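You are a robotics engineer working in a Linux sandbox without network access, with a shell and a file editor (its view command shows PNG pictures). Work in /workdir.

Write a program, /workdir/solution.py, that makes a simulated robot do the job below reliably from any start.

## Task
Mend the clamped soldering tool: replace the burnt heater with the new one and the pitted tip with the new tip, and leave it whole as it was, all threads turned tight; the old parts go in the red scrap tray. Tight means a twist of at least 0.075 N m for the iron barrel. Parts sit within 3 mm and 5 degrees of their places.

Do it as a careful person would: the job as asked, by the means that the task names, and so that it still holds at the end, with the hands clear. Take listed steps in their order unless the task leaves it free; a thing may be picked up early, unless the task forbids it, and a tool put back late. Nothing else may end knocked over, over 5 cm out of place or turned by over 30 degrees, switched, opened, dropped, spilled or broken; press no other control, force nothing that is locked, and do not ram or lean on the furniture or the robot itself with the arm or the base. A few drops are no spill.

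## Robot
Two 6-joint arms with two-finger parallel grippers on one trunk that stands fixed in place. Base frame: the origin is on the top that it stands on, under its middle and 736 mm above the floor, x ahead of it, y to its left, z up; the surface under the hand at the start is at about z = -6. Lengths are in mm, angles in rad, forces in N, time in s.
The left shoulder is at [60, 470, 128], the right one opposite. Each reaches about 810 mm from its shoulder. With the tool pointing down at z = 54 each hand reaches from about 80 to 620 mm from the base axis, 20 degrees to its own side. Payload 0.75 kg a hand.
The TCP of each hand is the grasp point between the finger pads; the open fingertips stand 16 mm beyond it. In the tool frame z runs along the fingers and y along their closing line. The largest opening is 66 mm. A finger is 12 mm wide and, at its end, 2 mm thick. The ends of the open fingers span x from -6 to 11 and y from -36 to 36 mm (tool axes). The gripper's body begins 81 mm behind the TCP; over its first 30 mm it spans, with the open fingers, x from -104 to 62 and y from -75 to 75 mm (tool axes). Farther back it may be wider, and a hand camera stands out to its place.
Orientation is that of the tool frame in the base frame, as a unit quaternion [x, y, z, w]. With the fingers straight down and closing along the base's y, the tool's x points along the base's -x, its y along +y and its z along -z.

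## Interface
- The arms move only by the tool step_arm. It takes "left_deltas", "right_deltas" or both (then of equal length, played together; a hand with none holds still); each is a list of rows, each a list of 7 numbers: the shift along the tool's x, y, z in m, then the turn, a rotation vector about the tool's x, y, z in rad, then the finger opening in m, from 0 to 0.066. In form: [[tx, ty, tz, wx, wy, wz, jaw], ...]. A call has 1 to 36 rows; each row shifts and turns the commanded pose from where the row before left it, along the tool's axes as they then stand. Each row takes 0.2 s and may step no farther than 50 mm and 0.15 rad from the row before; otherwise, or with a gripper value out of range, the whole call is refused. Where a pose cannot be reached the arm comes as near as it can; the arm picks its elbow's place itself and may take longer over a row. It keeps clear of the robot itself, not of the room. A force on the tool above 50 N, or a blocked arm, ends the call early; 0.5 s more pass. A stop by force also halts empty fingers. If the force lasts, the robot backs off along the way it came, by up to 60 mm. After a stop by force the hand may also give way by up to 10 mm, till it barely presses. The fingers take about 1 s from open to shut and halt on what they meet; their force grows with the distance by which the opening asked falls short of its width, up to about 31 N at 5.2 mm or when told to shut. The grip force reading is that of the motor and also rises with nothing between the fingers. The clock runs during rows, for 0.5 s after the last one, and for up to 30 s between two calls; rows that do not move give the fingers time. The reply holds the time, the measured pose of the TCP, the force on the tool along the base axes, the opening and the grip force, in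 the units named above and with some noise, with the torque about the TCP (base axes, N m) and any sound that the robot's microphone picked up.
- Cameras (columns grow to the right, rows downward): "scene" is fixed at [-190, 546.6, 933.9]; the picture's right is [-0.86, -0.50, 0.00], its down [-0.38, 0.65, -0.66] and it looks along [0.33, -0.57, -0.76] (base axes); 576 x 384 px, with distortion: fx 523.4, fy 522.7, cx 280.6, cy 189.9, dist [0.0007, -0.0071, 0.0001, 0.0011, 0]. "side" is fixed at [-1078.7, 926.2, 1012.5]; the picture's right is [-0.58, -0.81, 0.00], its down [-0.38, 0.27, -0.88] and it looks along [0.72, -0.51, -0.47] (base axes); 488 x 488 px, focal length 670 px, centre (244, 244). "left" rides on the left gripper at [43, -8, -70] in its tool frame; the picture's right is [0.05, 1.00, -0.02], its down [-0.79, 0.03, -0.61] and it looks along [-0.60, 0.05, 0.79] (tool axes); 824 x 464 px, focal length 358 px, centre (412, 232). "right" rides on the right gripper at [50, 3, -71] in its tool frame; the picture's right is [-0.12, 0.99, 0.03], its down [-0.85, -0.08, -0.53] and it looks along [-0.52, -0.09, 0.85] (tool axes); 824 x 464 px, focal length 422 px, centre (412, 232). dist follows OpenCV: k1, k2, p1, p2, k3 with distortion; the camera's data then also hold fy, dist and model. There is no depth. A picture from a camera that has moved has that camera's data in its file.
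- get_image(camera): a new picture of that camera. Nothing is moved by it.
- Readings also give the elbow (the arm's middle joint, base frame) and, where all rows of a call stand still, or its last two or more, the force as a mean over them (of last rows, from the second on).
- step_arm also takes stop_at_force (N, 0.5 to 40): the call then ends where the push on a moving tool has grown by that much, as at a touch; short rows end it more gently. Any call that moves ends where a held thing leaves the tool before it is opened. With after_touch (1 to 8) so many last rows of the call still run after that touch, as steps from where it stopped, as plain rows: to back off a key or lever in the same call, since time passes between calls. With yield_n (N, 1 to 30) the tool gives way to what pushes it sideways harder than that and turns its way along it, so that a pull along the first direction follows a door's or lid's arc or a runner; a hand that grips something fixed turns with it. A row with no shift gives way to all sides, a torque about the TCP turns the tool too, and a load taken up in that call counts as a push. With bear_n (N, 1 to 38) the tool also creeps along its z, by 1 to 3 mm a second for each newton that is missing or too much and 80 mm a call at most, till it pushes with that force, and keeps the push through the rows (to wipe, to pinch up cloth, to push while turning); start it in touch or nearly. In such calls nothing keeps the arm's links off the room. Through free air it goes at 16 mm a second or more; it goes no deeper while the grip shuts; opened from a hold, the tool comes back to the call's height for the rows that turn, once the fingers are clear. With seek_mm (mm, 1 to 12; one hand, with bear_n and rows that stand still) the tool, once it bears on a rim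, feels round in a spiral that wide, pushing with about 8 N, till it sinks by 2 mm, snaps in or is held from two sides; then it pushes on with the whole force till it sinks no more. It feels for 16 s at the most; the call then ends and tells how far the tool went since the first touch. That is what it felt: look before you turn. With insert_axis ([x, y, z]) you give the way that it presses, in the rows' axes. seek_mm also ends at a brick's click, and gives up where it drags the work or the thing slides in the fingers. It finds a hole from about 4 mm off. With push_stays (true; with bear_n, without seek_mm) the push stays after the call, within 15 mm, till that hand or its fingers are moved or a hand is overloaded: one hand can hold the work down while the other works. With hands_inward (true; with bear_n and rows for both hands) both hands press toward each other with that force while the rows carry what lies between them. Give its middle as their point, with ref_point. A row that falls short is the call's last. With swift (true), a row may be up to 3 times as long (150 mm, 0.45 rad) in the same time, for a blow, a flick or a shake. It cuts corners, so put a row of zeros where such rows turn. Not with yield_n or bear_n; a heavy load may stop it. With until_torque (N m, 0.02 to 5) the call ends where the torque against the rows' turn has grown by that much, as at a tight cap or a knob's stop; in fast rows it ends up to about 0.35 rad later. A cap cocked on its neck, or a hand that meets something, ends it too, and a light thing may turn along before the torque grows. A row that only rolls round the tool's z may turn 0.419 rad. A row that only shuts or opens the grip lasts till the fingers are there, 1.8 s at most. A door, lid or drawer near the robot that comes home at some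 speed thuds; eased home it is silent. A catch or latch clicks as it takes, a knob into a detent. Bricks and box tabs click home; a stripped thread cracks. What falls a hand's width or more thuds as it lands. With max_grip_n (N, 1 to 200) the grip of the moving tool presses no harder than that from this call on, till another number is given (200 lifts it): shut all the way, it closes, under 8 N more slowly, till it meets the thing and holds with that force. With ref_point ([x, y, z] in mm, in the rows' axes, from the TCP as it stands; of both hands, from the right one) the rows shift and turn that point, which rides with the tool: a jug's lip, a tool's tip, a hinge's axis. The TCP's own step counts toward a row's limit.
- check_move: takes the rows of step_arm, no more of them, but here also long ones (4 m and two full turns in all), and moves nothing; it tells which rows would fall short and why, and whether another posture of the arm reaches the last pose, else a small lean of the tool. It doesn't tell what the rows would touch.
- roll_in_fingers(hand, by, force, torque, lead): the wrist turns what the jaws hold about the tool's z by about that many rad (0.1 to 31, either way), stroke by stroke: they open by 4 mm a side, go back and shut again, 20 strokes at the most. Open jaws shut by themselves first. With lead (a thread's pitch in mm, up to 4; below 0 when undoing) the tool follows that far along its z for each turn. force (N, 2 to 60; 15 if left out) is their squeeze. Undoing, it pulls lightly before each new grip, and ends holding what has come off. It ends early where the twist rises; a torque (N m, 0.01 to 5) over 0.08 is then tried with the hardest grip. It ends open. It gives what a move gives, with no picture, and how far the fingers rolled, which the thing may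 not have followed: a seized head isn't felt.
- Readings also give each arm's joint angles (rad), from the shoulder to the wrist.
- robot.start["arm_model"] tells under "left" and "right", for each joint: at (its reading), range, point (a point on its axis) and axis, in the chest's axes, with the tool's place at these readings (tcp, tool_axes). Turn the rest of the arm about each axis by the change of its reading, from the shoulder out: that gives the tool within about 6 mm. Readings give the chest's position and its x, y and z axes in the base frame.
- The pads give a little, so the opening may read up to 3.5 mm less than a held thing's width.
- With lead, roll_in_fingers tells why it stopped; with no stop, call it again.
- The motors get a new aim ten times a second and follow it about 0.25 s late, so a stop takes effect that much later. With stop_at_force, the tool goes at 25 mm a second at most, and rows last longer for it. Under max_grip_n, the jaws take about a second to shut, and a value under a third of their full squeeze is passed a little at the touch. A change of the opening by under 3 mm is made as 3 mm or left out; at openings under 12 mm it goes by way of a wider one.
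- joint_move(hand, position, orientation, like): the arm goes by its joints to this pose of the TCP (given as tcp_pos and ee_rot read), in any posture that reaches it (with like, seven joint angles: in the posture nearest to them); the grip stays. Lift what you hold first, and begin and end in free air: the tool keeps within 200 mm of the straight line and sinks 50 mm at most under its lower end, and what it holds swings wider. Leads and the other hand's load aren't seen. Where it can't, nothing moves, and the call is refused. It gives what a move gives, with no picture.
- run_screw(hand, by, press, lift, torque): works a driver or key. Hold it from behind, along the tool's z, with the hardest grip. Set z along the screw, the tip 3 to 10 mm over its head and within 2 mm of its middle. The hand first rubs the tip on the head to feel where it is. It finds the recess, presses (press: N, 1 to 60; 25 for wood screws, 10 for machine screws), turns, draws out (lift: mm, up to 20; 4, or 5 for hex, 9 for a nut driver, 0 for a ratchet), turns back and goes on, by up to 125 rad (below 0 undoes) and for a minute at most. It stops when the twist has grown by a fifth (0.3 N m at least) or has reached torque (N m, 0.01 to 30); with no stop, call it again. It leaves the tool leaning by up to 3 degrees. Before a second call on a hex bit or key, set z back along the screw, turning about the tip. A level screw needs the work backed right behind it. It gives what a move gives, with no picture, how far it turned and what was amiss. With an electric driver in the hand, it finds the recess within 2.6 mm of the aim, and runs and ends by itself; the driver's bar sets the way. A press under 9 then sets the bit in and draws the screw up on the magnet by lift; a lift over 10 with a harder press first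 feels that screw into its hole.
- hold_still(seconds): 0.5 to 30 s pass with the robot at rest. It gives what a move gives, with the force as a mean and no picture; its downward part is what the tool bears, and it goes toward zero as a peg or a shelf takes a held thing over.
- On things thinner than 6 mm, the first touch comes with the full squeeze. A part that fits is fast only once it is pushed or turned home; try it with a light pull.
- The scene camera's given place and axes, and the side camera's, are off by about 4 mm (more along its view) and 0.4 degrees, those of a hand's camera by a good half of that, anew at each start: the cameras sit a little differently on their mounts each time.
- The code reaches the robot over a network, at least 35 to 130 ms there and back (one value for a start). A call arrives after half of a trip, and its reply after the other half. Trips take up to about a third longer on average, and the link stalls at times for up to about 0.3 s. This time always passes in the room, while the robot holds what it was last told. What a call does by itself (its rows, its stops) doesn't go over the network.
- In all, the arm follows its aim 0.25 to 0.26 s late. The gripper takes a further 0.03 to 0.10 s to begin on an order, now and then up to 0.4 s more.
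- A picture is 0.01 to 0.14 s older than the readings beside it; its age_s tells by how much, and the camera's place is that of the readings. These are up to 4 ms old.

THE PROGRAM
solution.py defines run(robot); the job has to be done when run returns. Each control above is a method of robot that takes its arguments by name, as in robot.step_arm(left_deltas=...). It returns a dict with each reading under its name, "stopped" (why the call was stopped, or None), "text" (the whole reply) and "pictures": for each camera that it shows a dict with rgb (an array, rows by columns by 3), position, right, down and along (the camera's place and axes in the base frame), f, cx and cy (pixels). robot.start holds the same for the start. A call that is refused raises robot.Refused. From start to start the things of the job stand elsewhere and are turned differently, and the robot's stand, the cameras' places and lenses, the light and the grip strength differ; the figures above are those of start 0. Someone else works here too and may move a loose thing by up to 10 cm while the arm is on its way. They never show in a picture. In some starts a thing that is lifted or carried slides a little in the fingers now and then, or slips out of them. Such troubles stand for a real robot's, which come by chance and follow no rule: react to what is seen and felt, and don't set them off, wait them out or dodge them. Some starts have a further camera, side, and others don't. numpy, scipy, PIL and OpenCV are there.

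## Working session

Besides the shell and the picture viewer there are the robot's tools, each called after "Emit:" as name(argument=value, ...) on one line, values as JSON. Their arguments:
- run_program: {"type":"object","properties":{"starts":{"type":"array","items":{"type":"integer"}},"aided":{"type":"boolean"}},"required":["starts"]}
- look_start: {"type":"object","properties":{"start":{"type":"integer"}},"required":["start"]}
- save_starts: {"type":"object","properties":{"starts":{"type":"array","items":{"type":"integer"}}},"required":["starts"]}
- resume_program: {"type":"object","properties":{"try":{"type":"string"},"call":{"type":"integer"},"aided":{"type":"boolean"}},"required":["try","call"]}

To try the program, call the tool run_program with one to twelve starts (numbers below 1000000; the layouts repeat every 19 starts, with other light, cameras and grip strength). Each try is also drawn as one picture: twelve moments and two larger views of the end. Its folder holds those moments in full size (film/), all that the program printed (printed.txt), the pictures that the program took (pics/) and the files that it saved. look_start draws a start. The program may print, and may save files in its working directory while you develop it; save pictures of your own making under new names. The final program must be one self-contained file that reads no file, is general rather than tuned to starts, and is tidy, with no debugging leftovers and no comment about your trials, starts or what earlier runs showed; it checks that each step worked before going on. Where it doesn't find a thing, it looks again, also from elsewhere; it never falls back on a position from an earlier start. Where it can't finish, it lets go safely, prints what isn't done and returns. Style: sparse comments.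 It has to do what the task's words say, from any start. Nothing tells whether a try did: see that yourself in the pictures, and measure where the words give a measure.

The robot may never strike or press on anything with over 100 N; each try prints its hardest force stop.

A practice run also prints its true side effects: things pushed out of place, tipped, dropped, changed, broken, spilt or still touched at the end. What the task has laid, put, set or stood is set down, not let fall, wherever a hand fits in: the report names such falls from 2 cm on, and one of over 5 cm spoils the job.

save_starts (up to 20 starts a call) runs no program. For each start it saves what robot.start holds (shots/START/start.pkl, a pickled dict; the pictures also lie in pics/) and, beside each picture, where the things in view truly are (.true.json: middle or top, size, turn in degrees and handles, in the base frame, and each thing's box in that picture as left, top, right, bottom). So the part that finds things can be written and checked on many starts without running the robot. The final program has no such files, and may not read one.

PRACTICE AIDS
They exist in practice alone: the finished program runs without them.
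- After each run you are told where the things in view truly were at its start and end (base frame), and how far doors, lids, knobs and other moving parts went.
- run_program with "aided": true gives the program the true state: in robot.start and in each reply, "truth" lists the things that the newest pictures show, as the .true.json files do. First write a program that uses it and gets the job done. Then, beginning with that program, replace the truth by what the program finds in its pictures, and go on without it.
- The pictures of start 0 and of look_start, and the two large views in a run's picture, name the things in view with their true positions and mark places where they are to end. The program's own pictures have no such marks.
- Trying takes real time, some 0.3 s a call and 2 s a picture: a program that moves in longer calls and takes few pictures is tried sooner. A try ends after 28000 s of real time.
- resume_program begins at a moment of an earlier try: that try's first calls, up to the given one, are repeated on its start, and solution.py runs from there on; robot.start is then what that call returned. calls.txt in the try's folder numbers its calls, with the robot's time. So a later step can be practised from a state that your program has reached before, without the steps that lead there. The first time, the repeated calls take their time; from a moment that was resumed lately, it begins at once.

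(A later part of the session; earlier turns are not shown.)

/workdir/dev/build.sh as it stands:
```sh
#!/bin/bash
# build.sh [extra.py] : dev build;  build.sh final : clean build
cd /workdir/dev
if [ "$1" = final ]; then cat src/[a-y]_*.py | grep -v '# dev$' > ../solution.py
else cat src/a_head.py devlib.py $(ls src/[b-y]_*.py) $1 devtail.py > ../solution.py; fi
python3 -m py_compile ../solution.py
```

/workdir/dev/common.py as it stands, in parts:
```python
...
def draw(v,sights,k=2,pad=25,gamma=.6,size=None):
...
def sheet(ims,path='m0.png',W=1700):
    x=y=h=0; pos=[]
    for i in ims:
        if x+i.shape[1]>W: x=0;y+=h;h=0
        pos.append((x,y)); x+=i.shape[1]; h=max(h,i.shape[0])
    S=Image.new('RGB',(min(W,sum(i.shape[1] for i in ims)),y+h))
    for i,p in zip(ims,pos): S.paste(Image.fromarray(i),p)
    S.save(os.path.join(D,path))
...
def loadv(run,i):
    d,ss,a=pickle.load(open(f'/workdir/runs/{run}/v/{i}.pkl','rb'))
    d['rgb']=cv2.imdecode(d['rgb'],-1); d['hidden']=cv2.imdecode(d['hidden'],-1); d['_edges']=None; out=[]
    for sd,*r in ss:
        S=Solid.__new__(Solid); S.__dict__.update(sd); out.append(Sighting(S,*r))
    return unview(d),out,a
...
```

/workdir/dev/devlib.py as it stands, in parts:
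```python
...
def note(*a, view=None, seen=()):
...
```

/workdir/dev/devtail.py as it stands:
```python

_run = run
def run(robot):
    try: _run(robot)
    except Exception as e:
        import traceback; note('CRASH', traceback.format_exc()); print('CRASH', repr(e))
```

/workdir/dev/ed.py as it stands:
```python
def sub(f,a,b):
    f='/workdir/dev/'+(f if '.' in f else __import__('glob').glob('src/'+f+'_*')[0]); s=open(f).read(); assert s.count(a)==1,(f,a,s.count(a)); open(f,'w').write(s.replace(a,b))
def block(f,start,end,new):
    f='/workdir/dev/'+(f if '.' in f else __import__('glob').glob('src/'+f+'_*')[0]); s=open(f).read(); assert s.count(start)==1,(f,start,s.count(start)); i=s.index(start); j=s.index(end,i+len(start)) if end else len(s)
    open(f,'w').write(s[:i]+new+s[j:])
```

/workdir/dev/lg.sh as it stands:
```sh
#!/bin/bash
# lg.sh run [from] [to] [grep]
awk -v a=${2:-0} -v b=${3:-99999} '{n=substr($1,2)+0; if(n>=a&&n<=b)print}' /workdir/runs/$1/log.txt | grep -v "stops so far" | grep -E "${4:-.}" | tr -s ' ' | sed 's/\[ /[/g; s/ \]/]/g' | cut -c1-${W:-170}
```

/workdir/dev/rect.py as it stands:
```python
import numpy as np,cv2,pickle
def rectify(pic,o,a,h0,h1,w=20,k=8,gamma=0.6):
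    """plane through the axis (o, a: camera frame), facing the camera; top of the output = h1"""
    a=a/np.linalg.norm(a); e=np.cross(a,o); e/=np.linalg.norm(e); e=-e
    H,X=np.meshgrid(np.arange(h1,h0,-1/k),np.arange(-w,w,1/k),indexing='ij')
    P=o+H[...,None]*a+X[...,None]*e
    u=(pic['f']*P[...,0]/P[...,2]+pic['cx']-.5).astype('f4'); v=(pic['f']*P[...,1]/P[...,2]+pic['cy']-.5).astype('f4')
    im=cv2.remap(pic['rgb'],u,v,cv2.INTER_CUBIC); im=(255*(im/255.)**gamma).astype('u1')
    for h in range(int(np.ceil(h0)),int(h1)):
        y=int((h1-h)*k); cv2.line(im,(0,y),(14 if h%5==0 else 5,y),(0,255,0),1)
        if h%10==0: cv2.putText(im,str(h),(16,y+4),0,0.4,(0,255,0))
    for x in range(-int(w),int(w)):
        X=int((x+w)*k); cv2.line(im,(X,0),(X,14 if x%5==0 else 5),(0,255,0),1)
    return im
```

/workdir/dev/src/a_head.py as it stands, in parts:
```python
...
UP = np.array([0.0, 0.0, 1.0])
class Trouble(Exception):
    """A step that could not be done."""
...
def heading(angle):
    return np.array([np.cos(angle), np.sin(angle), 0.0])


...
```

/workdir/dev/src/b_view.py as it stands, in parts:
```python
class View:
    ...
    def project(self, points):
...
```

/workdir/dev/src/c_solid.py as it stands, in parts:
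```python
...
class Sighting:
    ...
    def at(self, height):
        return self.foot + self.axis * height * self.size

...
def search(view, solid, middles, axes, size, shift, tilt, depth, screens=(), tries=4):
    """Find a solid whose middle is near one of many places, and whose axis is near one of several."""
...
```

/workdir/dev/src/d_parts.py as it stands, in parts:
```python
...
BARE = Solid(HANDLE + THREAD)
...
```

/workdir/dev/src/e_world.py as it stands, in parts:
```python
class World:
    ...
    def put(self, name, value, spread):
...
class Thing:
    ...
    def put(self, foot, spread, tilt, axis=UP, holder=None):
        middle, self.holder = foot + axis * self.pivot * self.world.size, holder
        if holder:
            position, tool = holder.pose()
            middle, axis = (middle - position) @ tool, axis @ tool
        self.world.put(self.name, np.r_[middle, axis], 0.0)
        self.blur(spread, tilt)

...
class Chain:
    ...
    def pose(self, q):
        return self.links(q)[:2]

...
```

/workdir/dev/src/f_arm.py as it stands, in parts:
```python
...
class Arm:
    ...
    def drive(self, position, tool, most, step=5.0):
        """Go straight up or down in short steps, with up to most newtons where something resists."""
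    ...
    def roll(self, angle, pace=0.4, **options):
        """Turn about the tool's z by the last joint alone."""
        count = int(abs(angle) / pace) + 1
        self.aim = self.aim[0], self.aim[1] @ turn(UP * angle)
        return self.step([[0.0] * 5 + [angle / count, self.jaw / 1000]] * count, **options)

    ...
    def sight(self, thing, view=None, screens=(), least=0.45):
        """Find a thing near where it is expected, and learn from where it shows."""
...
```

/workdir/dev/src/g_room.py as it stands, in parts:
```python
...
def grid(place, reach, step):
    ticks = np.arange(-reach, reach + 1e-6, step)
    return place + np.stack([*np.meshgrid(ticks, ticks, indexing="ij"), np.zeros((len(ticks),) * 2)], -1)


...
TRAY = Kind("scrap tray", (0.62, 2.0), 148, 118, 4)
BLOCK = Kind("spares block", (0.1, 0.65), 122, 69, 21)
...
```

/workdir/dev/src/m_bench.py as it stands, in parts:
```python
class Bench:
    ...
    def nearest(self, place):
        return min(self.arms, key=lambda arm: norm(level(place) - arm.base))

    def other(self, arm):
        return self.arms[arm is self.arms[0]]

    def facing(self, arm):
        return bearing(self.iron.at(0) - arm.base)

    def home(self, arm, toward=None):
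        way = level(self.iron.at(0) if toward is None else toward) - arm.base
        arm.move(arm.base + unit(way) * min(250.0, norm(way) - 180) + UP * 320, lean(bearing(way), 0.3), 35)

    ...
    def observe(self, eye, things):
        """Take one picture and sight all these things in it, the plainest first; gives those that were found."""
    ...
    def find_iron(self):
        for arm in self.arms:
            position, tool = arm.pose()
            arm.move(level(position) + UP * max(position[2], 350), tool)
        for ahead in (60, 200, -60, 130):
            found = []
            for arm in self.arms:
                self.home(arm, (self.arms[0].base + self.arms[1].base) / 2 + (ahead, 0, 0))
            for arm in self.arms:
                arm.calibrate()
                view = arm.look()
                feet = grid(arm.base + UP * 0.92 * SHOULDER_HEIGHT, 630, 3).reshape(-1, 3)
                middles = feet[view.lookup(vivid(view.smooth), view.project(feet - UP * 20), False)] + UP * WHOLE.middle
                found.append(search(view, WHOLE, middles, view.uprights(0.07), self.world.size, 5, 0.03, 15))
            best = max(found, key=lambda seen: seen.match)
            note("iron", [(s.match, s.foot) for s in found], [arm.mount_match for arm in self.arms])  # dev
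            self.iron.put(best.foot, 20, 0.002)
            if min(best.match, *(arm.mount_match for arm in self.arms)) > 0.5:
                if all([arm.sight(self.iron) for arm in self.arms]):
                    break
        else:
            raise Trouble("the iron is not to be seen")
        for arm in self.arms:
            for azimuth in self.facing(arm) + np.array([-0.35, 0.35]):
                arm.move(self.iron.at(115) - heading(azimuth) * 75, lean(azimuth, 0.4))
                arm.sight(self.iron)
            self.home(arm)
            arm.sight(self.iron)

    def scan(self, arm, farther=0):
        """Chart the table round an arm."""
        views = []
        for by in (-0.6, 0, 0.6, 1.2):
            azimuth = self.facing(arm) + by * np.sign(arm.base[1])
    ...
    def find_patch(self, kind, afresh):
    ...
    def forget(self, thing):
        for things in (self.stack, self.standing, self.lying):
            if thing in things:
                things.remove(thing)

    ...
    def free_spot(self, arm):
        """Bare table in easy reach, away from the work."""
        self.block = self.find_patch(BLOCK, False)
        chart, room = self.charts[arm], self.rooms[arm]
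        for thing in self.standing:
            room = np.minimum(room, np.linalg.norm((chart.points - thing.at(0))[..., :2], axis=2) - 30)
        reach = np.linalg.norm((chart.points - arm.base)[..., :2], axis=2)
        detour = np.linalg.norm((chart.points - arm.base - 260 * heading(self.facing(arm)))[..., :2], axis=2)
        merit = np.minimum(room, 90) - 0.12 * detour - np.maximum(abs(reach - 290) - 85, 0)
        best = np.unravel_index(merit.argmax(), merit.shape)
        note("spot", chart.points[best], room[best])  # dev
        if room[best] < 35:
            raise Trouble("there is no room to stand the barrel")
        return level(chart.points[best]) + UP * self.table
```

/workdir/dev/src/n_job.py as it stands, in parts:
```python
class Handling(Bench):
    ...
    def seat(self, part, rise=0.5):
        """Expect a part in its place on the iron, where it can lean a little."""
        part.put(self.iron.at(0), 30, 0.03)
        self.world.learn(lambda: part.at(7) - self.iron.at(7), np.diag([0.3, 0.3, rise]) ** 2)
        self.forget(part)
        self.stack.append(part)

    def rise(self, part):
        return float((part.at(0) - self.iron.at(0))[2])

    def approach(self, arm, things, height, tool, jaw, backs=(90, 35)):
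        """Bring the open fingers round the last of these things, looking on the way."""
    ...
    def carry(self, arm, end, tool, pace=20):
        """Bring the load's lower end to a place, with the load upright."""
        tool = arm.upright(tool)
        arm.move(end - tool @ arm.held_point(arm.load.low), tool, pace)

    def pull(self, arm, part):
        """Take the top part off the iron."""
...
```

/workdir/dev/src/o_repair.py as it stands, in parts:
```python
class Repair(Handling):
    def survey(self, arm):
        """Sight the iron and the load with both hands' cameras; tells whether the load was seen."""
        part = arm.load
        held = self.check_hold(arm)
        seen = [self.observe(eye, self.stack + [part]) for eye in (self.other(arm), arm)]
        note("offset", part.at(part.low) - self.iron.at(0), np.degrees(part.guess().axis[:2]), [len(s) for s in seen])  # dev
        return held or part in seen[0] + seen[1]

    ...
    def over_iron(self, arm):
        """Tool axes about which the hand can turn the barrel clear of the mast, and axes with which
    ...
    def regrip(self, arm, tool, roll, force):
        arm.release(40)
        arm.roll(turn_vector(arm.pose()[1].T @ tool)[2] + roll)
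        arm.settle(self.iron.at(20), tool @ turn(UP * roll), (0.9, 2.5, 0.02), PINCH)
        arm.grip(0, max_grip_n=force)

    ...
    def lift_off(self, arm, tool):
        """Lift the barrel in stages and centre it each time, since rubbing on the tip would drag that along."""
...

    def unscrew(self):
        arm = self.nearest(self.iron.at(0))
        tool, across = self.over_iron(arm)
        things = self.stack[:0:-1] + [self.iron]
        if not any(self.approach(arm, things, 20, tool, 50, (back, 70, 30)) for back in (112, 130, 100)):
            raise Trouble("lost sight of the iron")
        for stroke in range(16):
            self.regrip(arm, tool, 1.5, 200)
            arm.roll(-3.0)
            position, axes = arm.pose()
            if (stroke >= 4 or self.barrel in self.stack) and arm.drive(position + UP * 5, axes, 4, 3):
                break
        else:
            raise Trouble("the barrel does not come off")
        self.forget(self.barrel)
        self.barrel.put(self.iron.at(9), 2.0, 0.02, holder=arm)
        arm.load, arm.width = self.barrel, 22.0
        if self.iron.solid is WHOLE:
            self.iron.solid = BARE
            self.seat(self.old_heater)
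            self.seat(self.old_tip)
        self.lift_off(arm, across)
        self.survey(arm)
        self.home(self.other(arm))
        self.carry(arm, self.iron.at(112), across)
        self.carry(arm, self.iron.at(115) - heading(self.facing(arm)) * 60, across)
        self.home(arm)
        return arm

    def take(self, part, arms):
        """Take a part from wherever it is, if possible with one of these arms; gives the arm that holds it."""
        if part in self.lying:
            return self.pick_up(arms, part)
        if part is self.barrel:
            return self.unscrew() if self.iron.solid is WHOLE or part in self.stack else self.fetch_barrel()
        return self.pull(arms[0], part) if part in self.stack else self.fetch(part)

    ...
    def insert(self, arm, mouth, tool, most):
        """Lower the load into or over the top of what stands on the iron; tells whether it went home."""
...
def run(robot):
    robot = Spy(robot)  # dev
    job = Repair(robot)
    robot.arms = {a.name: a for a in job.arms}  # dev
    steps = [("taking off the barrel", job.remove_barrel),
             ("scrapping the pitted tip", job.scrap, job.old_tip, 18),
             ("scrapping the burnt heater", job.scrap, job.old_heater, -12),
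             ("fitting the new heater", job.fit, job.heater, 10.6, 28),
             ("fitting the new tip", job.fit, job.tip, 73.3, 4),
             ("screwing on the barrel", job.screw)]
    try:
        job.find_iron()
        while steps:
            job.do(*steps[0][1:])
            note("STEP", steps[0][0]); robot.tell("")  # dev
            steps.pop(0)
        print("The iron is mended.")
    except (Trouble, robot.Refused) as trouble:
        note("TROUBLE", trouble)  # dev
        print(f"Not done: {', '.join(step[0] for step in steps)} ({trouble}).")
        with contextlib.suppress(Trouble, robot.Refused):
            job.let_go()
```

```bash
cd /workdir/dev; cp -r src src_ctx4; cat > /tmp/e.py <<'EOF'
import sys; sys.path.insert(0,'/workdir/dev')
from ed import *
block('o','    def unscrew(self):','    def take(self','''    def comes_off(self, arm):
        """Try the barrel with a light pull. The fingers may slide on it, so it has to be seen to rise."""
        position, axes = arm.pose()
        if not arm.drive(position + UP * 7, axes, 4, 3):
            return False
        self.barrel.put(self.iron.at(9), (1.0, 1.0, 4.0), 0.02, holder=arm)
        seen = [self.observe(eye, self.stack + [self.barrel]) for eye in (self.other(arm), arm)]
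        note("loose", self.rise(self.barrel), [len(s) for s in seen], arm.wrench[2])  # dev
        return self.barrel in seen[0] + seen[1] and self.rise(self.barrel) > 8 * self.world.size

    def unscrew(self):
        arm = self.nearest(self.iron.at(0))
        tool, across = self.over_iron(arm)
        things = self.stack[:0:-1] + [self.iron]
        if not any(self.approach(arm, things, 20, tool, 50, (back, 70, 30)) for back in (112, 130, 100)):
            raise Trouble("lost sight of the iron")
        self.forget(self.barrel)
        loosened = self.iron.solid is BARE
        if not loosened:
            self.iron.solid = BARE
            self.seat(self.old_heater)
            self.seat(self.old_tip)
        for stroke in range(20):
            self.regrip(arm, tool, 1.5, 200)
            arm.roll(-3.0)
            if (loosened or stroke >= 5) and self.comes_off(arm):
                break
        else:
            raise Trouble("the barrel does not come off")
        note("strokes", stroke + 1)  # dev
        arm.load, arm.width = self.barrel, arm.opening
        self.lift_off(arm, across)
        self.survey(arm)
        self.home(self.other(arm))
        self.carry(arm, self.iron.at(112), across)
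        self.carry(arm, self.iron.at(115) - heading(self.facing(arm)) * 60, across)
        self.home(arm)
        return arm

''')
sub('m','''        self.block = self.find_patch(BLOCK, False)
        chart, room''','''        chart, room''')
sub('m','''            self.home(arm)
            arm.sight(self.iron)
''','''            self.home(arm)
            arm.sight(self.iron)

    def take_stock(self):
        self.find_iron()
        self.block, self.tray = self.find_patch(BLOCK, False), self.find_patch(TRAY, False)
''')
sub('o','job.find_iron()','job.take_stock()')
EOF
python3 /tmp/e.py && ./build.sh
```

```text
(no output)
```

Emit:
run_program(starts=[65], aided=true)

```text
start 65: the program ran to its end; ended at 509 s after 314 calls; force stops 0; side effects: none; picture: runs/026_start65/film.png
truly, at the start (base frame, mm): new tip middle [251.0, 127.0, 41.0], turned 136.0 degrees; new heater middle [252.0, 191.0, 43.0], turned -110.0 degrees; iron barrel middle [184.0, 27.0, 185.0], turned -89.0 degrees; pitted tip middle [184.0, 27.0, 217.0], turned -89.0 degrees; red scrap tray top [137.0, -193.0, -1.0], turned -89.0 degrees; spares block middle [233.0, 166.0, 12.0], turned -110.0 degrees; unplugged cord middle [295.0, -169.0, 0.0]; soldering iron leaflet middle [479.0, 43.0, 119.0], turned -71.0 degrees; red scrap tray middle [137.0, -193.0, 6.0], turned -89.0 degrees; loose mains plug middle [383.0, -404.0, 3.0], turned -92.0 degrees
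truly, at the end (base frame, mm): new tip middle [251.0, 127.0, 41.0], turned 136.0 degrees; new heater middle [252.0, 191.0, 43.0], turned -110.0 degrees; iron barrel middle [114.0, 225.0, 35.0], turned -52.0 degrees; burnt heater middle [156.0, -188.0, 4.0], turned 144.0 degrees; pitted tip middle [123.0, -187.0, 3.0], turned 162.0 degrees; red scrap tray top [140.0, -194.0, -1.0], turned -89.0 degrees; red scrap tray middle [140.0, -194.0, 6.0], turned -89.0 degrees; spares block middle [233.0, 166.0, 12.0], turned -110.0 degrees; unplugged cord middle [295.0, -169.0, 0.0]; loose mains plug middle [383.0, -404.0, 3.0], turned -92.0 degrees
Not done: scrapping the burnt heater, fitting the new heater, fitting the new tip, screwing on the barrel (the burnt heater has slipped and is not to be seen).
```

```bash
cd /workdir/dev; W=150 ./lg.sh 026_start65 0 9999 'loose|strokes|find|scrapped|tray|STEP|TROUBLE' | head -40; cat sv.py; cat src/c_solid.py
```

```text
#46 62s patches scrap tray Patch(match=0.9094815383747479, middle=array([138. , -190.9 , 4.74]), along=array([0., 1., 0.])) 
#112 153s loose 12.197 [2, 2] -4.7 
#112 153s strokes 7 
#165 210s STEP taking off the barrel 
#165 210s truth new tip 251,127,16 t0 y136| new heater 252,191,7 t0 y-110| barrel 114,225,-5 t0 y-52| pitted tip 184,27,193 t0 y-85| spares block 233,
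#165 210s patches scrap tray Patch(match=0.9095640101987955, middle=array([138. , -190.9 , 4.74]), along=array([0., 1., 0.])) 
#187 241s patches scrap tray Patch(match=0.9095703694807257, middle=array([138. , -190.9 , 4.74]), along=array([0., 1., 0.])) 
#193 248s tray Patch(match=0.9065617505857012, middle=array([135. , -190.9 , 4.74]), along=array([0., 1., 0.])) [v94]
#211 273s find False pitted tip [0.85 0.86 0.88] [121.48 -187.94 -0.22] [0.27 0.96 0.01] [v96]
#211 273s find False pitted tip [0.85 0.86 0.88] [120.45 -187.55 0.72] [0.28 0.96 -0.01] [v97]
#211 273s find False pitted tip [0.84 0.86 0.88] [120.85 -187.58 -0.16] [0.28 0.96 -0.] [v98]
#211 273s scrapped True 0.935 [-17.55 3.35 -4.02] 
#211 273s STEP scrapping the pitted tip 
#211 273s truth new tip 251,127,16 t0 y136| new heater 252,191,7 t0 y-110| barrel 114,225,-5 t0 y-52| pitted tip 123,-187,-2 t90 y162| spares block 23
#211 273s patches scrap tray Patch(match=0.9095696793866994, middle=array([138. , -190.9 , 4.74]), along=array([0., 1., 0.])) 
#226 301s patches scrap tray Patch(match=0.9095747970386439, middle=array([138. , -190.9 , 4.74]), along=array([0., 1., 0.])) 
#232 309s tray Patch(match=0.831084204286547, middle=array([138. , -190.9 , 4.74]), along=array([0., 1., 0.])) [v105]
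#250 333s find False burnt heater [0.21 0.42 0.5] [82.52 -192.64 6.02] [-0.01 1. -0.01] [v107]
#250 333s find False burnt heater [0.27 0.27 0.44] [197.92 -185.21 -0.41] [-0.03 1. -0.] [v108]
#250 333s find False burnt heater [0.23 0.45 0.49] [82.35 -170. 3.06] [-0.04 1. 0.] [v109]
#250 333s scrapped False 0.906 [11.56 -6.23 -6.48] 
#257 349s find False burnt heater [0.3 0.5 0.58] [250.55 -83.06 5.29] [0.64 -0.77 -0.01] [v110]
#257 349s find False burnt heater [0.24 0.27 0.45] [196.81 -169.69 -5.6] [0.02 -1. -0.] [v111]
#257 349s find False burnt heater [0.22 0.53 0.58] [254.73 -85.75 5.38] [0.64 -0.77 -0.01] [v112]
#257 349s find True burnt heater [0.03 0.11 0.12] [104.54 -211.95 47.73] [-0.02 0.02 1.] [v113]
#257 349s find True burnt heater [0.04 0.04 0.42] [197. -239.82 51.54] [-0.03 -0. 1.] [v114]
#257 349s find True burnt heater [0.06 0.09 0.53] [142.37 -218.91 42.01] [-0.04 0.02 1.] [v115]
#264 370s find False burnt heater [0.47 0.49 0.54] [294.38 -200.76 10.] [0. 1. 0.] [v116]
#264 370s find False burnt heater [0. 0.47 0.54] [258.36 -82.57 5.6] [0.65 -0.76 0.01] [v117]
#264 370s find False burnt heater [0. 0.45 0.51] [355.49 -306.25 4.37] [0.65 -0.76 0.] [v118]
#271 391s find False burnt heater [0.51 0.52 0.53] [254.25 -71.7 4.43] [0.65 -0.76 0.] [v119]
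#271 391s find False burnt heater [0.5 0.51 0.52] [252.88 -68.77 7.52] [0.66 -0.75 0.01] [v120]
#271 391s find False burnt heater [0.5 0.56 0.63] [258.64 -81.98 9.87] [-0.66 0.75 -0.01] [v121]
#278 410s find False burnt heater [0.49 0.49 0.5] [243.32 -43.32 9.27] [-0.76 0.65 -0.01] [v122]
#278 410s find False burnt heater [0.49 0.5 0.5] [244.4 -44.31 9.82] [-0.76 0.65 -0.01] [v123]
#278 410s find False burnt heater [0.45 0.46 0.47] [258.85 -63.63 5.2] [0.62 -0.78 0.02] [v124]
#285 431s find False burnt heater [0. 0.36 0.53] [142.87 13.56 2.43] [0.01 -1. 0.01] [v125]
#285 431s find False burnt heater [0.2 0.22 0.41] [-45.53 -4.36 2.03] [-1. -0.01 -0.01] [v126]
#285 431s find False burnt heater [0.15 0.25 0.5] [-7.11 30.64 4.94] [-1. -0. -0.02] [v127]
#292 448s find False burnt heater [0.42 0.48 0.49] [131.53 -102.66 7.73] [-1. -0. 0.] [v128]
from common import *
# sv.py run [WxH] idx...   (idx with f: full picture)
run=sys.argv[1]; size=(330,480); ims=[]
for a in sys.argv[2:]:
    if 'start' in a: run=a; continue
    if 'x' in a: size=tuple(map(int,a.split('x'))); continue
    v,ss,t=loadv(run,a.rstrip('fn'))
    im=draw(v,[] if 'n' in a else ss,k=1,pad=2000) if 'f' in a else draw(v,ss,size=size,pad=40)
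    cv2.putText(im,a,(3,14),0,.5,(255,255,0)); ims.append(im)
sheet(ims)
class Solid:
    """A round part. Its profile lists (radius, height, sharp rim?) from below, in mm at size 1."""

    def __init__(self, profile, low=-np.inf, high=np.inf, pitch=1.0):
        self.profile = profile
        self.radii, self.heights = np.array(profile, float).T[:2]
        sides, rims = [], []
        for (r0, h0, _), (r1, h1, _) in zip(profile, profile[1:]):
            count = int((h1 - h0) / pitch)
            for t in (np.arange(1, count) / max(count, 1)):
                sides += [(r0 + t * (r1 - r0), h0 + t * (h1 - h0), (r1 - r0) / (h1 - h0), s) for s in (-1, 1)]
        for r, h, sharp in profile:
            count = 2 * max(int(np.pi * r / pitch * 1.3), 1)
            rims += [(r, h, 2 * np.pi * i / count) for i in range(count) if sharp]
        self.sides = np.array([s for s in sides if low <= s[1] <= high]).reshape(-1, 4)
        self.rims = np.array([s for s in rims if low <= s[1] <= high]).reshape(-1, 3)
        self.middle, self.lowest = float(self.sides[:, 1].mean()), max(low, self.heights[0])

    def contour(self, eye, foot, axis, size, swell=0.0):
        """Points and tangents of the outline as seen from eye, and which of them exist."""
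        height = (eye - foot) @ axis
        out = eye - foot - height * axis
        front = unit(out)
        side = np.cross(axis, front)
        r, h, slope, sign = self.sides.T
        cosine = (r * size + slope * (height - h * size)) / max(norm(out), 1e-6)
        angles = np.r_[sign * np.arccos(np.clip(cosine, -1, 1)), self.rims[:, 2]][:, None]
        spokes = np.cos(angles) * front + np.sin(angles) * side
        r, h = np.r_[r, self.rims[:, 0]][:, None], np.r_[h, self.rims[:, 1]][:, None]
        points = foot + size * ((r + swell) * spokes + h * axis)
        tangents = np.cos(angles) * side - np.sin(angles) * front
        tangents[:len(slope)] = unit(axis + slope[:, None] * spokes[:len(slope)])
        valid = np.abs((unit(points - eye) * tangents).sum(1)) < 0.96
        valid[:len(slope)] = np.abs(cosine) < 0.95
        return points, tangents, valid

    def covers(self, eye, points, foot, axis, size, margin):
        """Which points the solid hides from eye."""
        steps = np.geomspace(0.5, 70, 28)[:, None, None]
        local = (points + unit(eye - points) * steps - foot) / size
        h = local @ axis
        r = np.sqrt(np.maximum((local ** 2).sum(-1) - h ** 2, 0))
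        return (r < np.interp(h, self.heights, self.radii, -9, -9) + margin).any(0)


class Sighting:
    """Where a solid was seen: its foot and axis, and how well it matched (0 to 1)."""

    def __init__(self, solid, foot, axis, size, match=0.0):
        self.solid, self.foot, self.axis, self.size, self.match = solid, foot, axis, size, match
        self.cov = None

    def at(self, height):
        return self.foot + self.axis * height * self.size

    def moved(self, x, basis):
        """Shifted by x[:3] and tipped about its middle by x[3:5]."""
        axis = unit(self.axis + x[3:5] @ basis)
        middle = self.at(self.solid.middle) + x[:3]
        return Sighting(self.solid, middle - axis * self.solid.middle * self.size, axis, self.size)

    def outline(self, view, screens=None, swell=0.0):
        pose = (self.foot, self.axis, self.size)
        points, tangents, seen = self.solid.contour(view.place, *pose, swell)
        if screens is not None:
            seen &= ~self.solid.covers(view.place, points, *pose, swell - 0.15)
            for other in screens:
                seen &= ~other.solid.covers(view.place, points, other.foot, other.axis, other.size, 0.3)
        return (*view.trace(points, tangents), seen)

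    def showing(self, view, screens):
        uv, _, seen = self.outline(view, screens)
        return int((seen & view.shows(uv)).sum())


def locate(view, guess, shift, tilt, screens=(), depth=None, tries=5):
    """Find a solid in a view, about shift mm (depth mm along the view) and tilt rad from a guess."""
    middle = guess.at(guess.solid.middle)
    distance = norm(middle - view.place)
    sight = unit(middle - view.place)
    across = unit(np.cross(sight, guess.axis))
    basis = np.array([across, np.cross(guess.axis, across)])
    frame = np.array([across, np.cross(across, sight), sight])
    spread = np.array([shift, shift, depth or shift, tilt, tilt, 0.05 + 0.0003 * distance])

    def posed(x):
        return guess.moved(np.r_[x[:3] @ frame, x[3:5]], basis)

    def outline(view, x, full=True):
        return posed(x).outline(view, screens if full else None, x[5])

    per_mm = view.focal[0] / distance
    half_length = max(np.ptp(guess.solid.sides[:, 1]) * per_mm / 2, 10.0)
    to_pixels = (view.project(middle + frame[:2]) - view.project(middle)).T
    if abs(np.linalg.det(to_pixels)) < 1e-3 or not view.shows(outline(view, np.zeros(6))[0]).any():
        return Sighting(guess.solid, guess.foot, guess.axis, guess.size)

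    def ladder(limit, step):
        return step * np.arange(-round(limit / step), round(limit / step) + 1)

    candidates = []
    for lean_by in ladder(2.2 * tilt, 3 / half_length):
        for deeper in ladder(2.2 * spread[2], 5 * distance / half_length):
            x = np.array([0, 0, deeper, lean_by, 0.0, 0.0])
            uv, normals, seen = outline(view, x)
            scores, steps = view.slide(uv[seen], normals[seen], 2.6 * shift * per_mm)
            moves = np.stack(np.meshgrid(steps, steps), -1) @ np.linalg.inv(to_pixels).T * (1 + deeper / distance)
            scores = scores - 0.006 * ((moves ** 2).sum(-1) / shift ** 2 + ((x / spread) ** 2).sum())
            peaks = np.argwhere(scores >= cv2.dilate(scores, np.ones((5, 5))))
            for i, j in sorted(peaks, key=lambda p: -scores[p[0], p[1]])[:3]:
                candidates.append((scores[i, j], np.r_[moves[i, j], x[2:]]))
    best = None
    for _, x in sorted(candidates, key=lambda c: -c[0])[:tries]:
        x, cov, match = fit_edges([view], outline, x, spread)
        merit = match - 0.008 * ((x / spread) ** 2).sum()
        if best is None or merit > best[0]:
            best = merit, x, match, cov[:5, :5]
    found = posed(best[1])
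    found.match, found.cov = best[2:]
    return found


def search(view, solid, middles, axes, size, shift, tilt, depth, screens=(), tries=4):
    """Find a solid whose middle is near one of many places, and whose axis is near one of several."""
    maps, middles = np.array(view.edge_maps()), middles[view.shows(view.project(middles))]
    r, h, _, sign = (solid.sides[::2 * (len(solid.sides) // 90) + 1] - (0, solid.middle, 0, 0)).T
    scores = np.zeros((len(axes), len(middles)))
    for score, axis in zip(scores, axes):
        side = unit(np.cross(axis, view.place - middles))[:, None]
        uv = view.project(middles[:, None] + size * (h[:, None] * axis + (r * sign)[:, None] * side))
        along = view.project(middles + axis) - view.project(middles)
        bins = np.round(np.arctan2(along[:, 1], along[:, 0]) * 8 / np.pi + 4).astype(int) % 8
        for k in set(bins):
            score[bins == k] = view.lookup(maps[k], uv[bins == k] / 2, 0.1).mean(1)
    best = Sighting(solid, np.zeros(3), UP, size)
    for _ in range(tries if len(middles) else 0):
        i, j = np.unravel_index(scores.argmax(), scores.shape)
        guess = Sighting(solid, middles[j] - axes[i] * solid.middle * size, axes[i], size)
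        seen = locate(view, guess, shift, tilt, screens, depth, 2)
        uv, _, facing = seen.outline(view, screens)
        seen.match *= min(1.0, 1.25 * view.shows(uv[facing]).sum() / (facing.sum() + 1))
        best = max(best, seen, key=lambda sighting: sighting.match)
        scores[np.ix_(np.dot(axes, axes[i]) > 0, np.linalg.norm(middles - middles[j], axis=1) < 3 * shift)] = 0
    return best


def finger_outline(opening):
    """Points and tangents, in the tool frame, along the edges of both fingers."""
    points, tangents = [], []
    for a, b, count in (((8.3, -0.14, 15.3), (-1.5, -0.14, 15.4), 10),
                        ((-1.5, -0.14, 15.3), (-21.6, 5.47, -40), 30),
                        ((8.3, 2.0, 15.3), (15.4, 17.37, -20), 24)):
        for side in (-1, 1):
            start, end = (np.array([a, b]) + (0, opening / 2, 0)) * (1, side, 1)
            points.append(start + np.linspace(0.12, 0.88, count)[:, None] * (end - start))
            tangents.append(np.tile(unit(end - start), (count, 1)))
    return np.vstack(points), np.vstack(tangents)


def fit_mount(pictures, openings, place, axes):
    """Correct a hand camera's place and axes (tool frame) by where it sees its own fingers."""
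    views = {View(picture, place, axes): finger_outline(opening) for picture, opening in zip(pictures, openings)}

    def outline(view, x, full=True):
        points, tangents = views[view]
        spin = turn(x[3:])
        return (*view.trace((points - x[:3] - place) @ spin + place, tangents @ spin), np.ones(len(points), bool))

    fits = []
    for view in views:
        for deeper in (-5, -2.5, 0, 2.5, 5):
            x = np.r_[axes[2] * deeper, 0, 0, 0]
            scores, steps = view.slide(*outline(view, x)[:2], 40)
            i, j = np.unravel_index(scores.argmax(), scores.shape)
            x[:3] -= (axes[0] * steps[j] + axes[1] * steps[i]) * 85 / view.focal[0]
            fits.append(fit_edges(views, outline, x, [2.5] * 3 + [0.004] * 3, (8, 5, 3, 2, 1.4, 1, 1)))
    x, _, match = max(fits, key=lambda fit: fit[2])
    return place + x[:3], axes @ turn(x[3:]).T, match


def finger_mask(view, position, axes, opening, sides=(-1, 1)):
    """Mark the pixels that the fingers of a hand at this pose cover."""
    blade = [(9, -0.2, 16), (9, 2.6, 16), (-2.2, -0.2, 16), (-2.2, 2.6, 16), (-29, 7.3, -60), (-29, 36, -60),
             (24.5, 7.3, -60), (24.5, 36, -60)]
    loop = [(x, y, z) for x, z in ((17, -30), (23.5, -40), (27, -47), (27, -55), (22, -62)) for y in (6.5, 38)]
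    for side in sides:
        for corners in (blade, loop):
            points = position + ((np.array(corners) + (0, opening / 2, 0)) * (1, side, 1)) @ axes.T
            hull = cv2.convexHull(np.clip(view.project(points), -9999, 9999).astype(np.int32))
            cv2.fillConvexPoly(view.hidden, hull, 1)
```

```bash
cd /workdir/dev; cat common.py; python3 - <<'EOF' || rm m0.png
from common import *
ims=[]
for a in ('107','108','109'):
    v,ss,t=loadv('026_start65',a)
    c=v.project(np.array([140,-190,4.])).astype(int)
    rgb=draw(v,[],k=1,pad=2000)
    print(rgb.shape,c)
    x0,y0=max(c[0]-130,0),max(c[1]-110,0)
    ims.append(cv2.resize(rgb[y0:y0+220,x0:x0+260],None,fx=1.7,fy=1.7))
sheet(ims)
EOF
```

```text
import pickle,glob,time,sys,os
D=os.path.dirname(os.path.abspath(__file__))
exec(''.join(open(f).read() for f in sorted(glob.glob(D+'/src/[a-y]_*.py'))))
from PIL import Image
from rect import rectify
np.set_printoptions(precision=2,suppress=True,linewidth=200)
def mount(o,p,n):
    R=Rotation.from_quat(o[n+'_ee_rot']).as_matrix(); return R.T@(p['position']-o[n+'_tcp_pos']), np.array([p['right'],p['down'],p['along']])@R
def draw(v,sights,k=2,pad=25,gamma=.6,size=None):
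    im=(255*(v.rgb/255)**gamma).astype('u1'); e=cv2.morphologyEx(v.hidden,cv2.MORPH_GRADIENT,np.ones((2,2),'u1')); im[e>0]=(0,0,255)
    U=[]
    for s in sights:
        uv,n,ok=s.outline(v,[t for t in sights if t is not s]); U.append(uv[ok&v.shows(uv)])
    A=np.vstack(U) if U else np.zeros((0,2))
    if not len(A): A=np.array([[0,0],[800,460.]])
    a=np.maximum(A.min(0)-pad,0).astype(int); b=np.minimum((A.max(0)+pad).astype(int),im.shape[1::-1])
    if size: k=min(size[0]/(b-a)[0],size[1]/(b-a)[1])
    im=cv2.resize(im[a[1]:b[1],a[0]:b[0]],None,fx=k,fy=k,interpolation=cv2.INTER_CUBIC)
    for u,c in zip(U,[(0,255,0),(255,0,255),(0,255,255),(255,0,0)]):
        for p in ((u-a+.5)*k).astype(int):
            if 0<=p[1]<im.shape[0] and 0<=p[0]<im.shape[1]: im[p[1],p[0]]=c
    return np.ascontiguousarray(im[::-1,::-1])
def sheet(ims,path='m0.png',W=1700):
    x=y=h=0; pos=[]
    for i in ims:
        if x+i.shape[1]>W: x=0;y+=h;h=0
        pos.append((x,y)); x+=i.shape[1]; h=max(h,i.shape[0])
    S=Image.new('RGB',(min(W,sum(i.shape[1] for i in ims)),y+h))
    for i,p in zip(ims,pos): S.paste(Image.fromarray(i),p)
    S.save(os.path.join(D,path))
def unview(d):
    v=View.__new__(View); v.__dict__.update(d); v.smooth=cv2.GaussianBlur(v.rgb.astype(np.float32),(0,0),0.6); return v
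def tune_profile(items,profile,free,iters=4,low=-np.inf,high=np.inf,reach=1.5):
    """items: [view, foot, axis, size]; free: list of lists of (vertex, column) that move together"""
    profile=[list(p) for p in profile]
    for it in range(iters):
        S=Solid(profile,low,high); H=np.eye(len(free))*1.; g=np.zeros(len(free)); ms=[]
        pr=np.array(profile,float)
        W=np.zeros((len(S.sides)+len(S.rims),len(pr)))
        for i,(r,h,_,_) in enumerate(S.sides):
            k=np.searchsorted(pr[:,1],h)-1; t=(h-pr[k,1])/(pr[k+1,1]-pr[k,1]); W[i,k]=1-t; W[i,k+1]=t
        for i,(r,h,_) in enumerate(S.rims): W[len(S.sides)+i,np.argmin(abs(pr[:,0]-r)+abs(pr[:,1]-h))]=1
        for item in items:
            v,foot,axis,size=item[:4]; g0=Sighting(S,foot,axis,size); basis=np.array([[1.,0,0],[0,1,0]])
            ol=lambda v,x,full=True:g0.moved(x,basis).outline(v,() if full else None)
            sd=np.array([3,3,3,.03,.03]); x,_,m=fit_edges([v],ol,np.zeros(5),sd,(1.4,1,.8)); f=g0.moved(x,basis); item[1:3]=f.foot,f.axis; ms.append(m)
            uv,n,ok=ol(v,x); ok&=v.shows(uv); off,cl=v.nearest_edges(uv,n,reach); w=ok*cl/(1+(off/reach)**2)**2
            Jp=np.column_stack([((ol(v,x+e,False)[0]-uv)*n).sum(1)/e.max() for e in np.diag(sd*1e-3)])
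            P=S.contour(v.place,f.foot,f.axis,size)[0]; rad=P-f.foot; rad=unit(rad-np.outer(rad@f.axis,f.axis))
            d=[((v.project(P+.01*size*rad)-uv)*n).sum(1)*100,((v.project(P+.01*size*f.axis)-uv)*n).sum(1)*100]
            Jm=np.column_stack([sum(W[:,k]*d[c] for k,c in grp) for grp in free])
            A=Jp.T@(Jp*w[:,None])+np.diag(sd**-2.); B=Jp.T@(Jm*w[:,None]); K=np.linalg.solve(A,B)
            H+=Jm.T@(Jm*w[:,None])-B.T@K; g+=Jm.T@(w*off)-K.T@(Jp.T@(w*off))
        dz=np.linalg.solve(H,g)
        for grp,z in zip(free,dz):
            for k,c in grp: profile[k][c]+=z
        print('%.3f'%np.mean(ms),[(round(float(r),2),round(float(h),2),s) for r,h,s in profile] if it==iters-1 else '')
    return profile
def note(*a,**k): pass
def loadv(run,i):
    d,ss,a=pickle.load(open(f'/workdir/runs/{run}/v/{i}.pkl','rb'))
    d['rgb']=cv2.imdecode(d['rgb'],-1); d['hidden']=cv2.imdecode(d['hidden'],-1); d['_edges']=None; out=[]
    for sd,*r in ss:
        S=Solid.__new__(Solid); S.__dict__.update(sd); out.append(Sighting(S,*r))
    return unview(d),out,a
def calls(run):
    out=[]
    with open(f'/workdir/runs/{run}/calls.pkl','rb') as f:
        while True:
            try: out.append(pickle.load(f))
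            except EOFError: return out
def rect(v,foot,axis,size,h0,h1,w=20,k=8,gamma=.6):
    pic={'rgb':v.rgb,'f':v.focal[0],'cx':v.centre[0]+.5,'cy':v.centre[1]+.5}
    return rectify(pic,v.axes@(foot-v.place)/size,v.axes@axis,h0,h1,w,k,gamma)
import json
def truth(n):
    T={}
    for f in sorted(glob.glob(f'/workdir/shots/{n}/pics/*.true.json')):
        for t in json.load(open(f))['things']: T[t['name']]=t
    return T
def start(n): return pickle.load(open(f'/workdir/shots/{n}/start.pkl','rb'))
def views(run,*keys):
    import re
    return [loadv(run,re.search(r'\[v(\d+)\]',l).group(1)) for l in open(f'/workdir/runs/{run}/log.txt') if '[v' in l and all(k in l for k in keys)]
def runs(*pats): return sorted(os.path.basename(r) for p in pats for r in glob.glob(f'/workdir/runs/{p}*'))
(464, 824, 3) [436 264]
(464, 824, 3) [434 265]
(464, 824, 3) [434 263]
```

View /workdir/dev/m0.png

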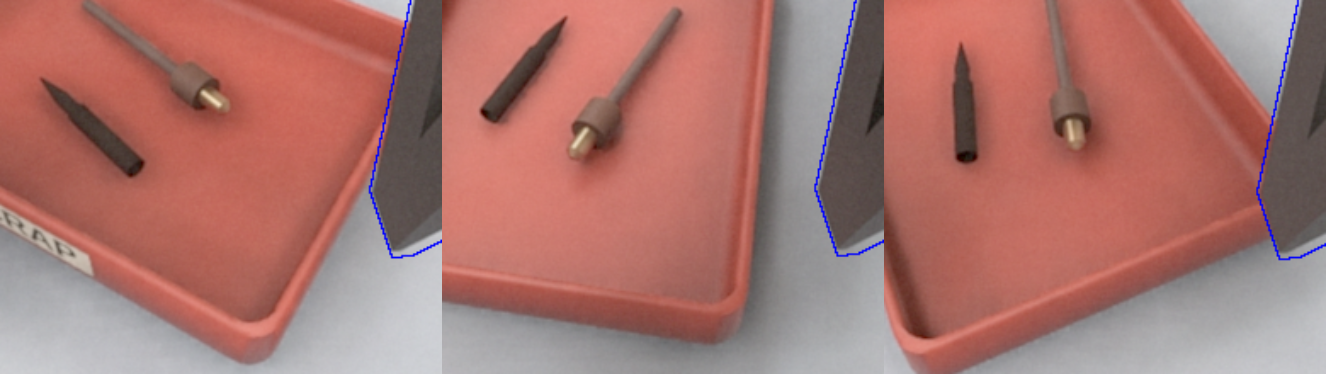

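```bash
cd /workdir/dev; cat src/b_view.py; cat > t18.py <<'EOF'
from common import *
for a in ('107','108','109'):
    v,ss,t=loadv('026_start65',a)
    S=ss[0].solid; size=ss[0].size
    best=None
    mids=grid(np.array([156,-188,4.]),14,2).reshape(-1,3)
    t0=time.time()
    seen=search(v,S,mids,[heading(x) for x in np.arange(72)*np.pi/36],size,2,.02,10,(),14)
    print(seen.match,seen.at(S.middle),seen.axis,time.time()-t0)
EOF
python3 t18.py
```

```text
class View:
    """A picture with its camera; hidden marks the pixels that the own fingers cover."""

    def __init__(self, picture, place=None, axes=None):
        self.rgb = np.ascontiguousarray(picture["rgb"])
        self.smooth = cv2.GaussianBlur(self.rgb.astype(np.float32), (0, 0), 0.6)
        self.focal = np.array([picture["f"], picture.get("fy", picture["f"])], float)
        self.centre = np.array([picture["cx"], picture["cy"]], float) - 0.5
        self.dist = np.array(picture["dist"], float) if "dist" in picture else None
        self.place = np.array(picture["position"], float) if place is None else place
        self.axes = unit([picture[k] for k in ("right", "down", "along")]) if axes is None else axes
        self.hidden = np.zeros(self.rgb.shape[:2], np.uint8)
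        self._edges = None

    def project(self, points):
        local = (points - self.place) @ self.axes.T
        xy = local[..., :2] / np.maximum(local[..., 2:], 1.0)
        if self.dist is not None:
            k1, k2, p1, p2, k3 = self.dist
            x, y = xy[..., 0], xy[..., 1]
            r2 = np.minimum(x * x + y * y, 1.5)
            gain = 1 + r2 * (k1 + r2 * (k2 + r2 * k3))
            xy = np.stack([x * gain + 2 * p1 * x * y + p2 * (r2 + 2 * x * x),
                           y * gain + 2 * p2 * x * y + p1 * (r2 + 2 * y * y)], -1)
        return xy * self.focal + self.centre

    def uprights(self, doubt):
        return [unit(UP + by * self.axes[0]) for by in (-doubt, 0, doubt)]

    def lookup(self, image, uv, outside=0):
        u, v = np.moveaxis(np.round(np.clip(uv, -9, 9999)).astype(int), -1, 0)
        rows, columns = image.shape[:2]
        values = image[np.clip(v, 0, rows - 1), np.clip(u, 0, columns - 1)]
        inside = (u >= 2) & (v >= 2) & (u < columns - 2) & (v < rows - 2)
        return np.where(inside[..., None] if image.ndim == 3 else inside, values, outside)

    def shows(self, uv):
        return self.lookup(self.hidden, uv, 1) == 0

    def trace(self, points, tangents):
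        """Pixels of outline points, and the outline's normals there."""
        uv = self.project(points)
        along = unit(self.project(points + 0.05 * tangents) - uv)
        return uv, along[:, ::-1] * (1, -1)

    def nearest_edges(self, uv, normals, reach):
        """Offset along each normal to the likeliest edge, and that edge's clearness (0 to 1)."""
        steps = np.arange(-np.ceil(4 * reach) - 4, np.ceil(4 * reach) + 5) / 2
        along = normals[:, ::-1] * (1, -1)
        grid = (uv[None, :, None] + normals[None, :, None] * steps[:, None]
                + along[None, :, None] * np.array([-1.5, 0, 1.5])[:, None, None, None])
        grid = grid.reshape(-1, len(steps), 2).astype(np.float32)
        strips = cv2.remap(self.smooth, grid, None, cv2.INTER_CUBIC, borderMode=cv2.BORDER_REPLICATE)
        strips = strips.reshape(3, len(uv), len(steps), 3)
        mean = strips.mean(0)
        across = np.linalg.norm(mean[:, 2:] - mean[:, :-2], axis=2)
        askew = np.linalg.norm(strips[2] - strips[0], axis=2)[:, 2:-2] / 3
        before, at, after = across[:, :-2], across[:, 1:-1], across[:, 2:]
        shift = steps[2:-2] + 0.25 * np.clip((after - before) / np.maximum(2 * at - before - after, 1e-6), -1, 1)
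        strength = np.maximum(at - 2 * askew, 0) ** 2 * ((at >= before) & (at > after))
        clear = strength / (strength + (2.0 + 0.03 * mean[:, 2:-2].mean(2)) ** 2)
        best = np.argmax(clear * strength ** 0.1 * np.exp(-0.5 * (shift / reach) ** 2), 1)
        rows = np.arange(len(uv))
        return shift[rows, best], clear[rows, best]

    def edge_maps(self):
        """Half-size maps of how clear an edge is, for eight directions of its normal."""
        if self._edges is None:
            image = cv2.GaussianBlur(self.smooth, (0, 0), 0.7)
            gx, gy = cv2.Sobel(image, -1, 1, 0, scale=0.125), cv2.Sobel(image, -1, 0, 1, scale=0.125)
            xx, xy, yy = (gx * gx).sum(2), (gx * gy).sum(2), (gy * gy).sum(2)
            floor = (1.5 + 0.025 * image.mean(2)) ** 2
            self._edges = []
            for angle in np.arange(8) * np.pi / 8:
                c, s = float(np.cos(angle)), float(np.sin(angle))
                across = np.maximum(c * c * xx + 2 * c * s * xy + s * s * yy, 0)
                strength = np.maximum(np.sqrt(across) - 1.5 * np.sqrt(np.maximum(xx + yy - across, 0)), 0) ** 2
                clear = strength / (strength + floor)
                clear[self.hidden > 0] = 0.2
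                self._edges.append(cv2.blur(clear, (3, 3))[::2, ::2])
        return self._edges

    def slide(self, uv, normals, span):
        """How well an outline meets edges at each shift up to span pixels, in steps of two."""
        half = int(span / 2) + 1
        maps = self.edge_maps()
        rows, columns = maps[0].shape
        bins = np.round(np.arctan2(normals[:, 1], normals[:, 0]) * 8 / np.pi).astype(int) % 8
        total = np.zeros((2 * half + 1, 2 * half + 1), np.float32)
        for (u, v), k in zip(np.round(np.clip(uv, -9999, 9999) / 2).astype(int) - half, bins):
            u0, u1 = max(u, 0), min(u + 2 * half + 1, columns)
            v0, v1 = max(v, 0), min(v + 2 * half + 1, rows)
            if u0 < u1 and v0 < v1:
                total[v0 - v:v1 - v, u0 - u:u1 - u] += maps[k][v0:v1, u0:u1] - 0.2
        return total / max(len(uv), 1) + 0.2, 2 * np.arange(-half, half + 1)


def fit_edges(views, outline, x, spread, reaches=(3.0, 2.0, 1.4, 1.0, 0.8)):
    """Fit the parameters x (expected: zero, within spread) of an outline to the edges in the views.

    outline(view, x) gives pixels, normals and visibility. Returns x, its covariance and the
    share of the visible outline that lies on edges.
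    """
    x, spread = np.array(x, float), np.asarray(spread, float)
    for reach in reaches:
        info, pull = np.diag(spread ** -2), -x / spread ** 2
        hits = count = 0
        for view in views:
            uv, normals, seen = outline(view, x)
            seen = seen & view.shows(uv)
            if not seen.any():
                continue
            uv, normals = uv[seen], normals[seen]
            slopes = np.column_stack([((outline(view, x + step, False)[0][seen] - uv) * normals).sum(1) / step.max()
                                      for step in np.diag(spread * 1e-3)])
            offsets, clear = view.nearest_edges(uv, normals, reach)
            weights = clear / (1 + (offsets / (0.7 * reach)) ** 2) ** 2 / max(reach, 0.8) ** 2
            info += slopes.T @ (slopes * weights[:, None])
            pull += slopes.T @ (weights * offsets)
            hits += (clear * np.exp(-0.5 * offsets ** 2)).sum()
            count += len(uv)
        x = x + np.linalg.solve(info, pull)
    return x, np.linalg.inv(info), hits / (count + 5)


0.7025479987743589 [ 156.18 -182.47   -2.74] [ 0.24  0.97 -0.03] 0.5924108028411865
0.6108560127573991 [ 153.24 -184.09   -0.43] [ 0.28  0.96 -0.02] 0.5925648212432861
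0.6994301981572381 [ 154.15 -182.96   -0.56] [ 0.26  0.97 -0.02] 0.5812990665435791
```

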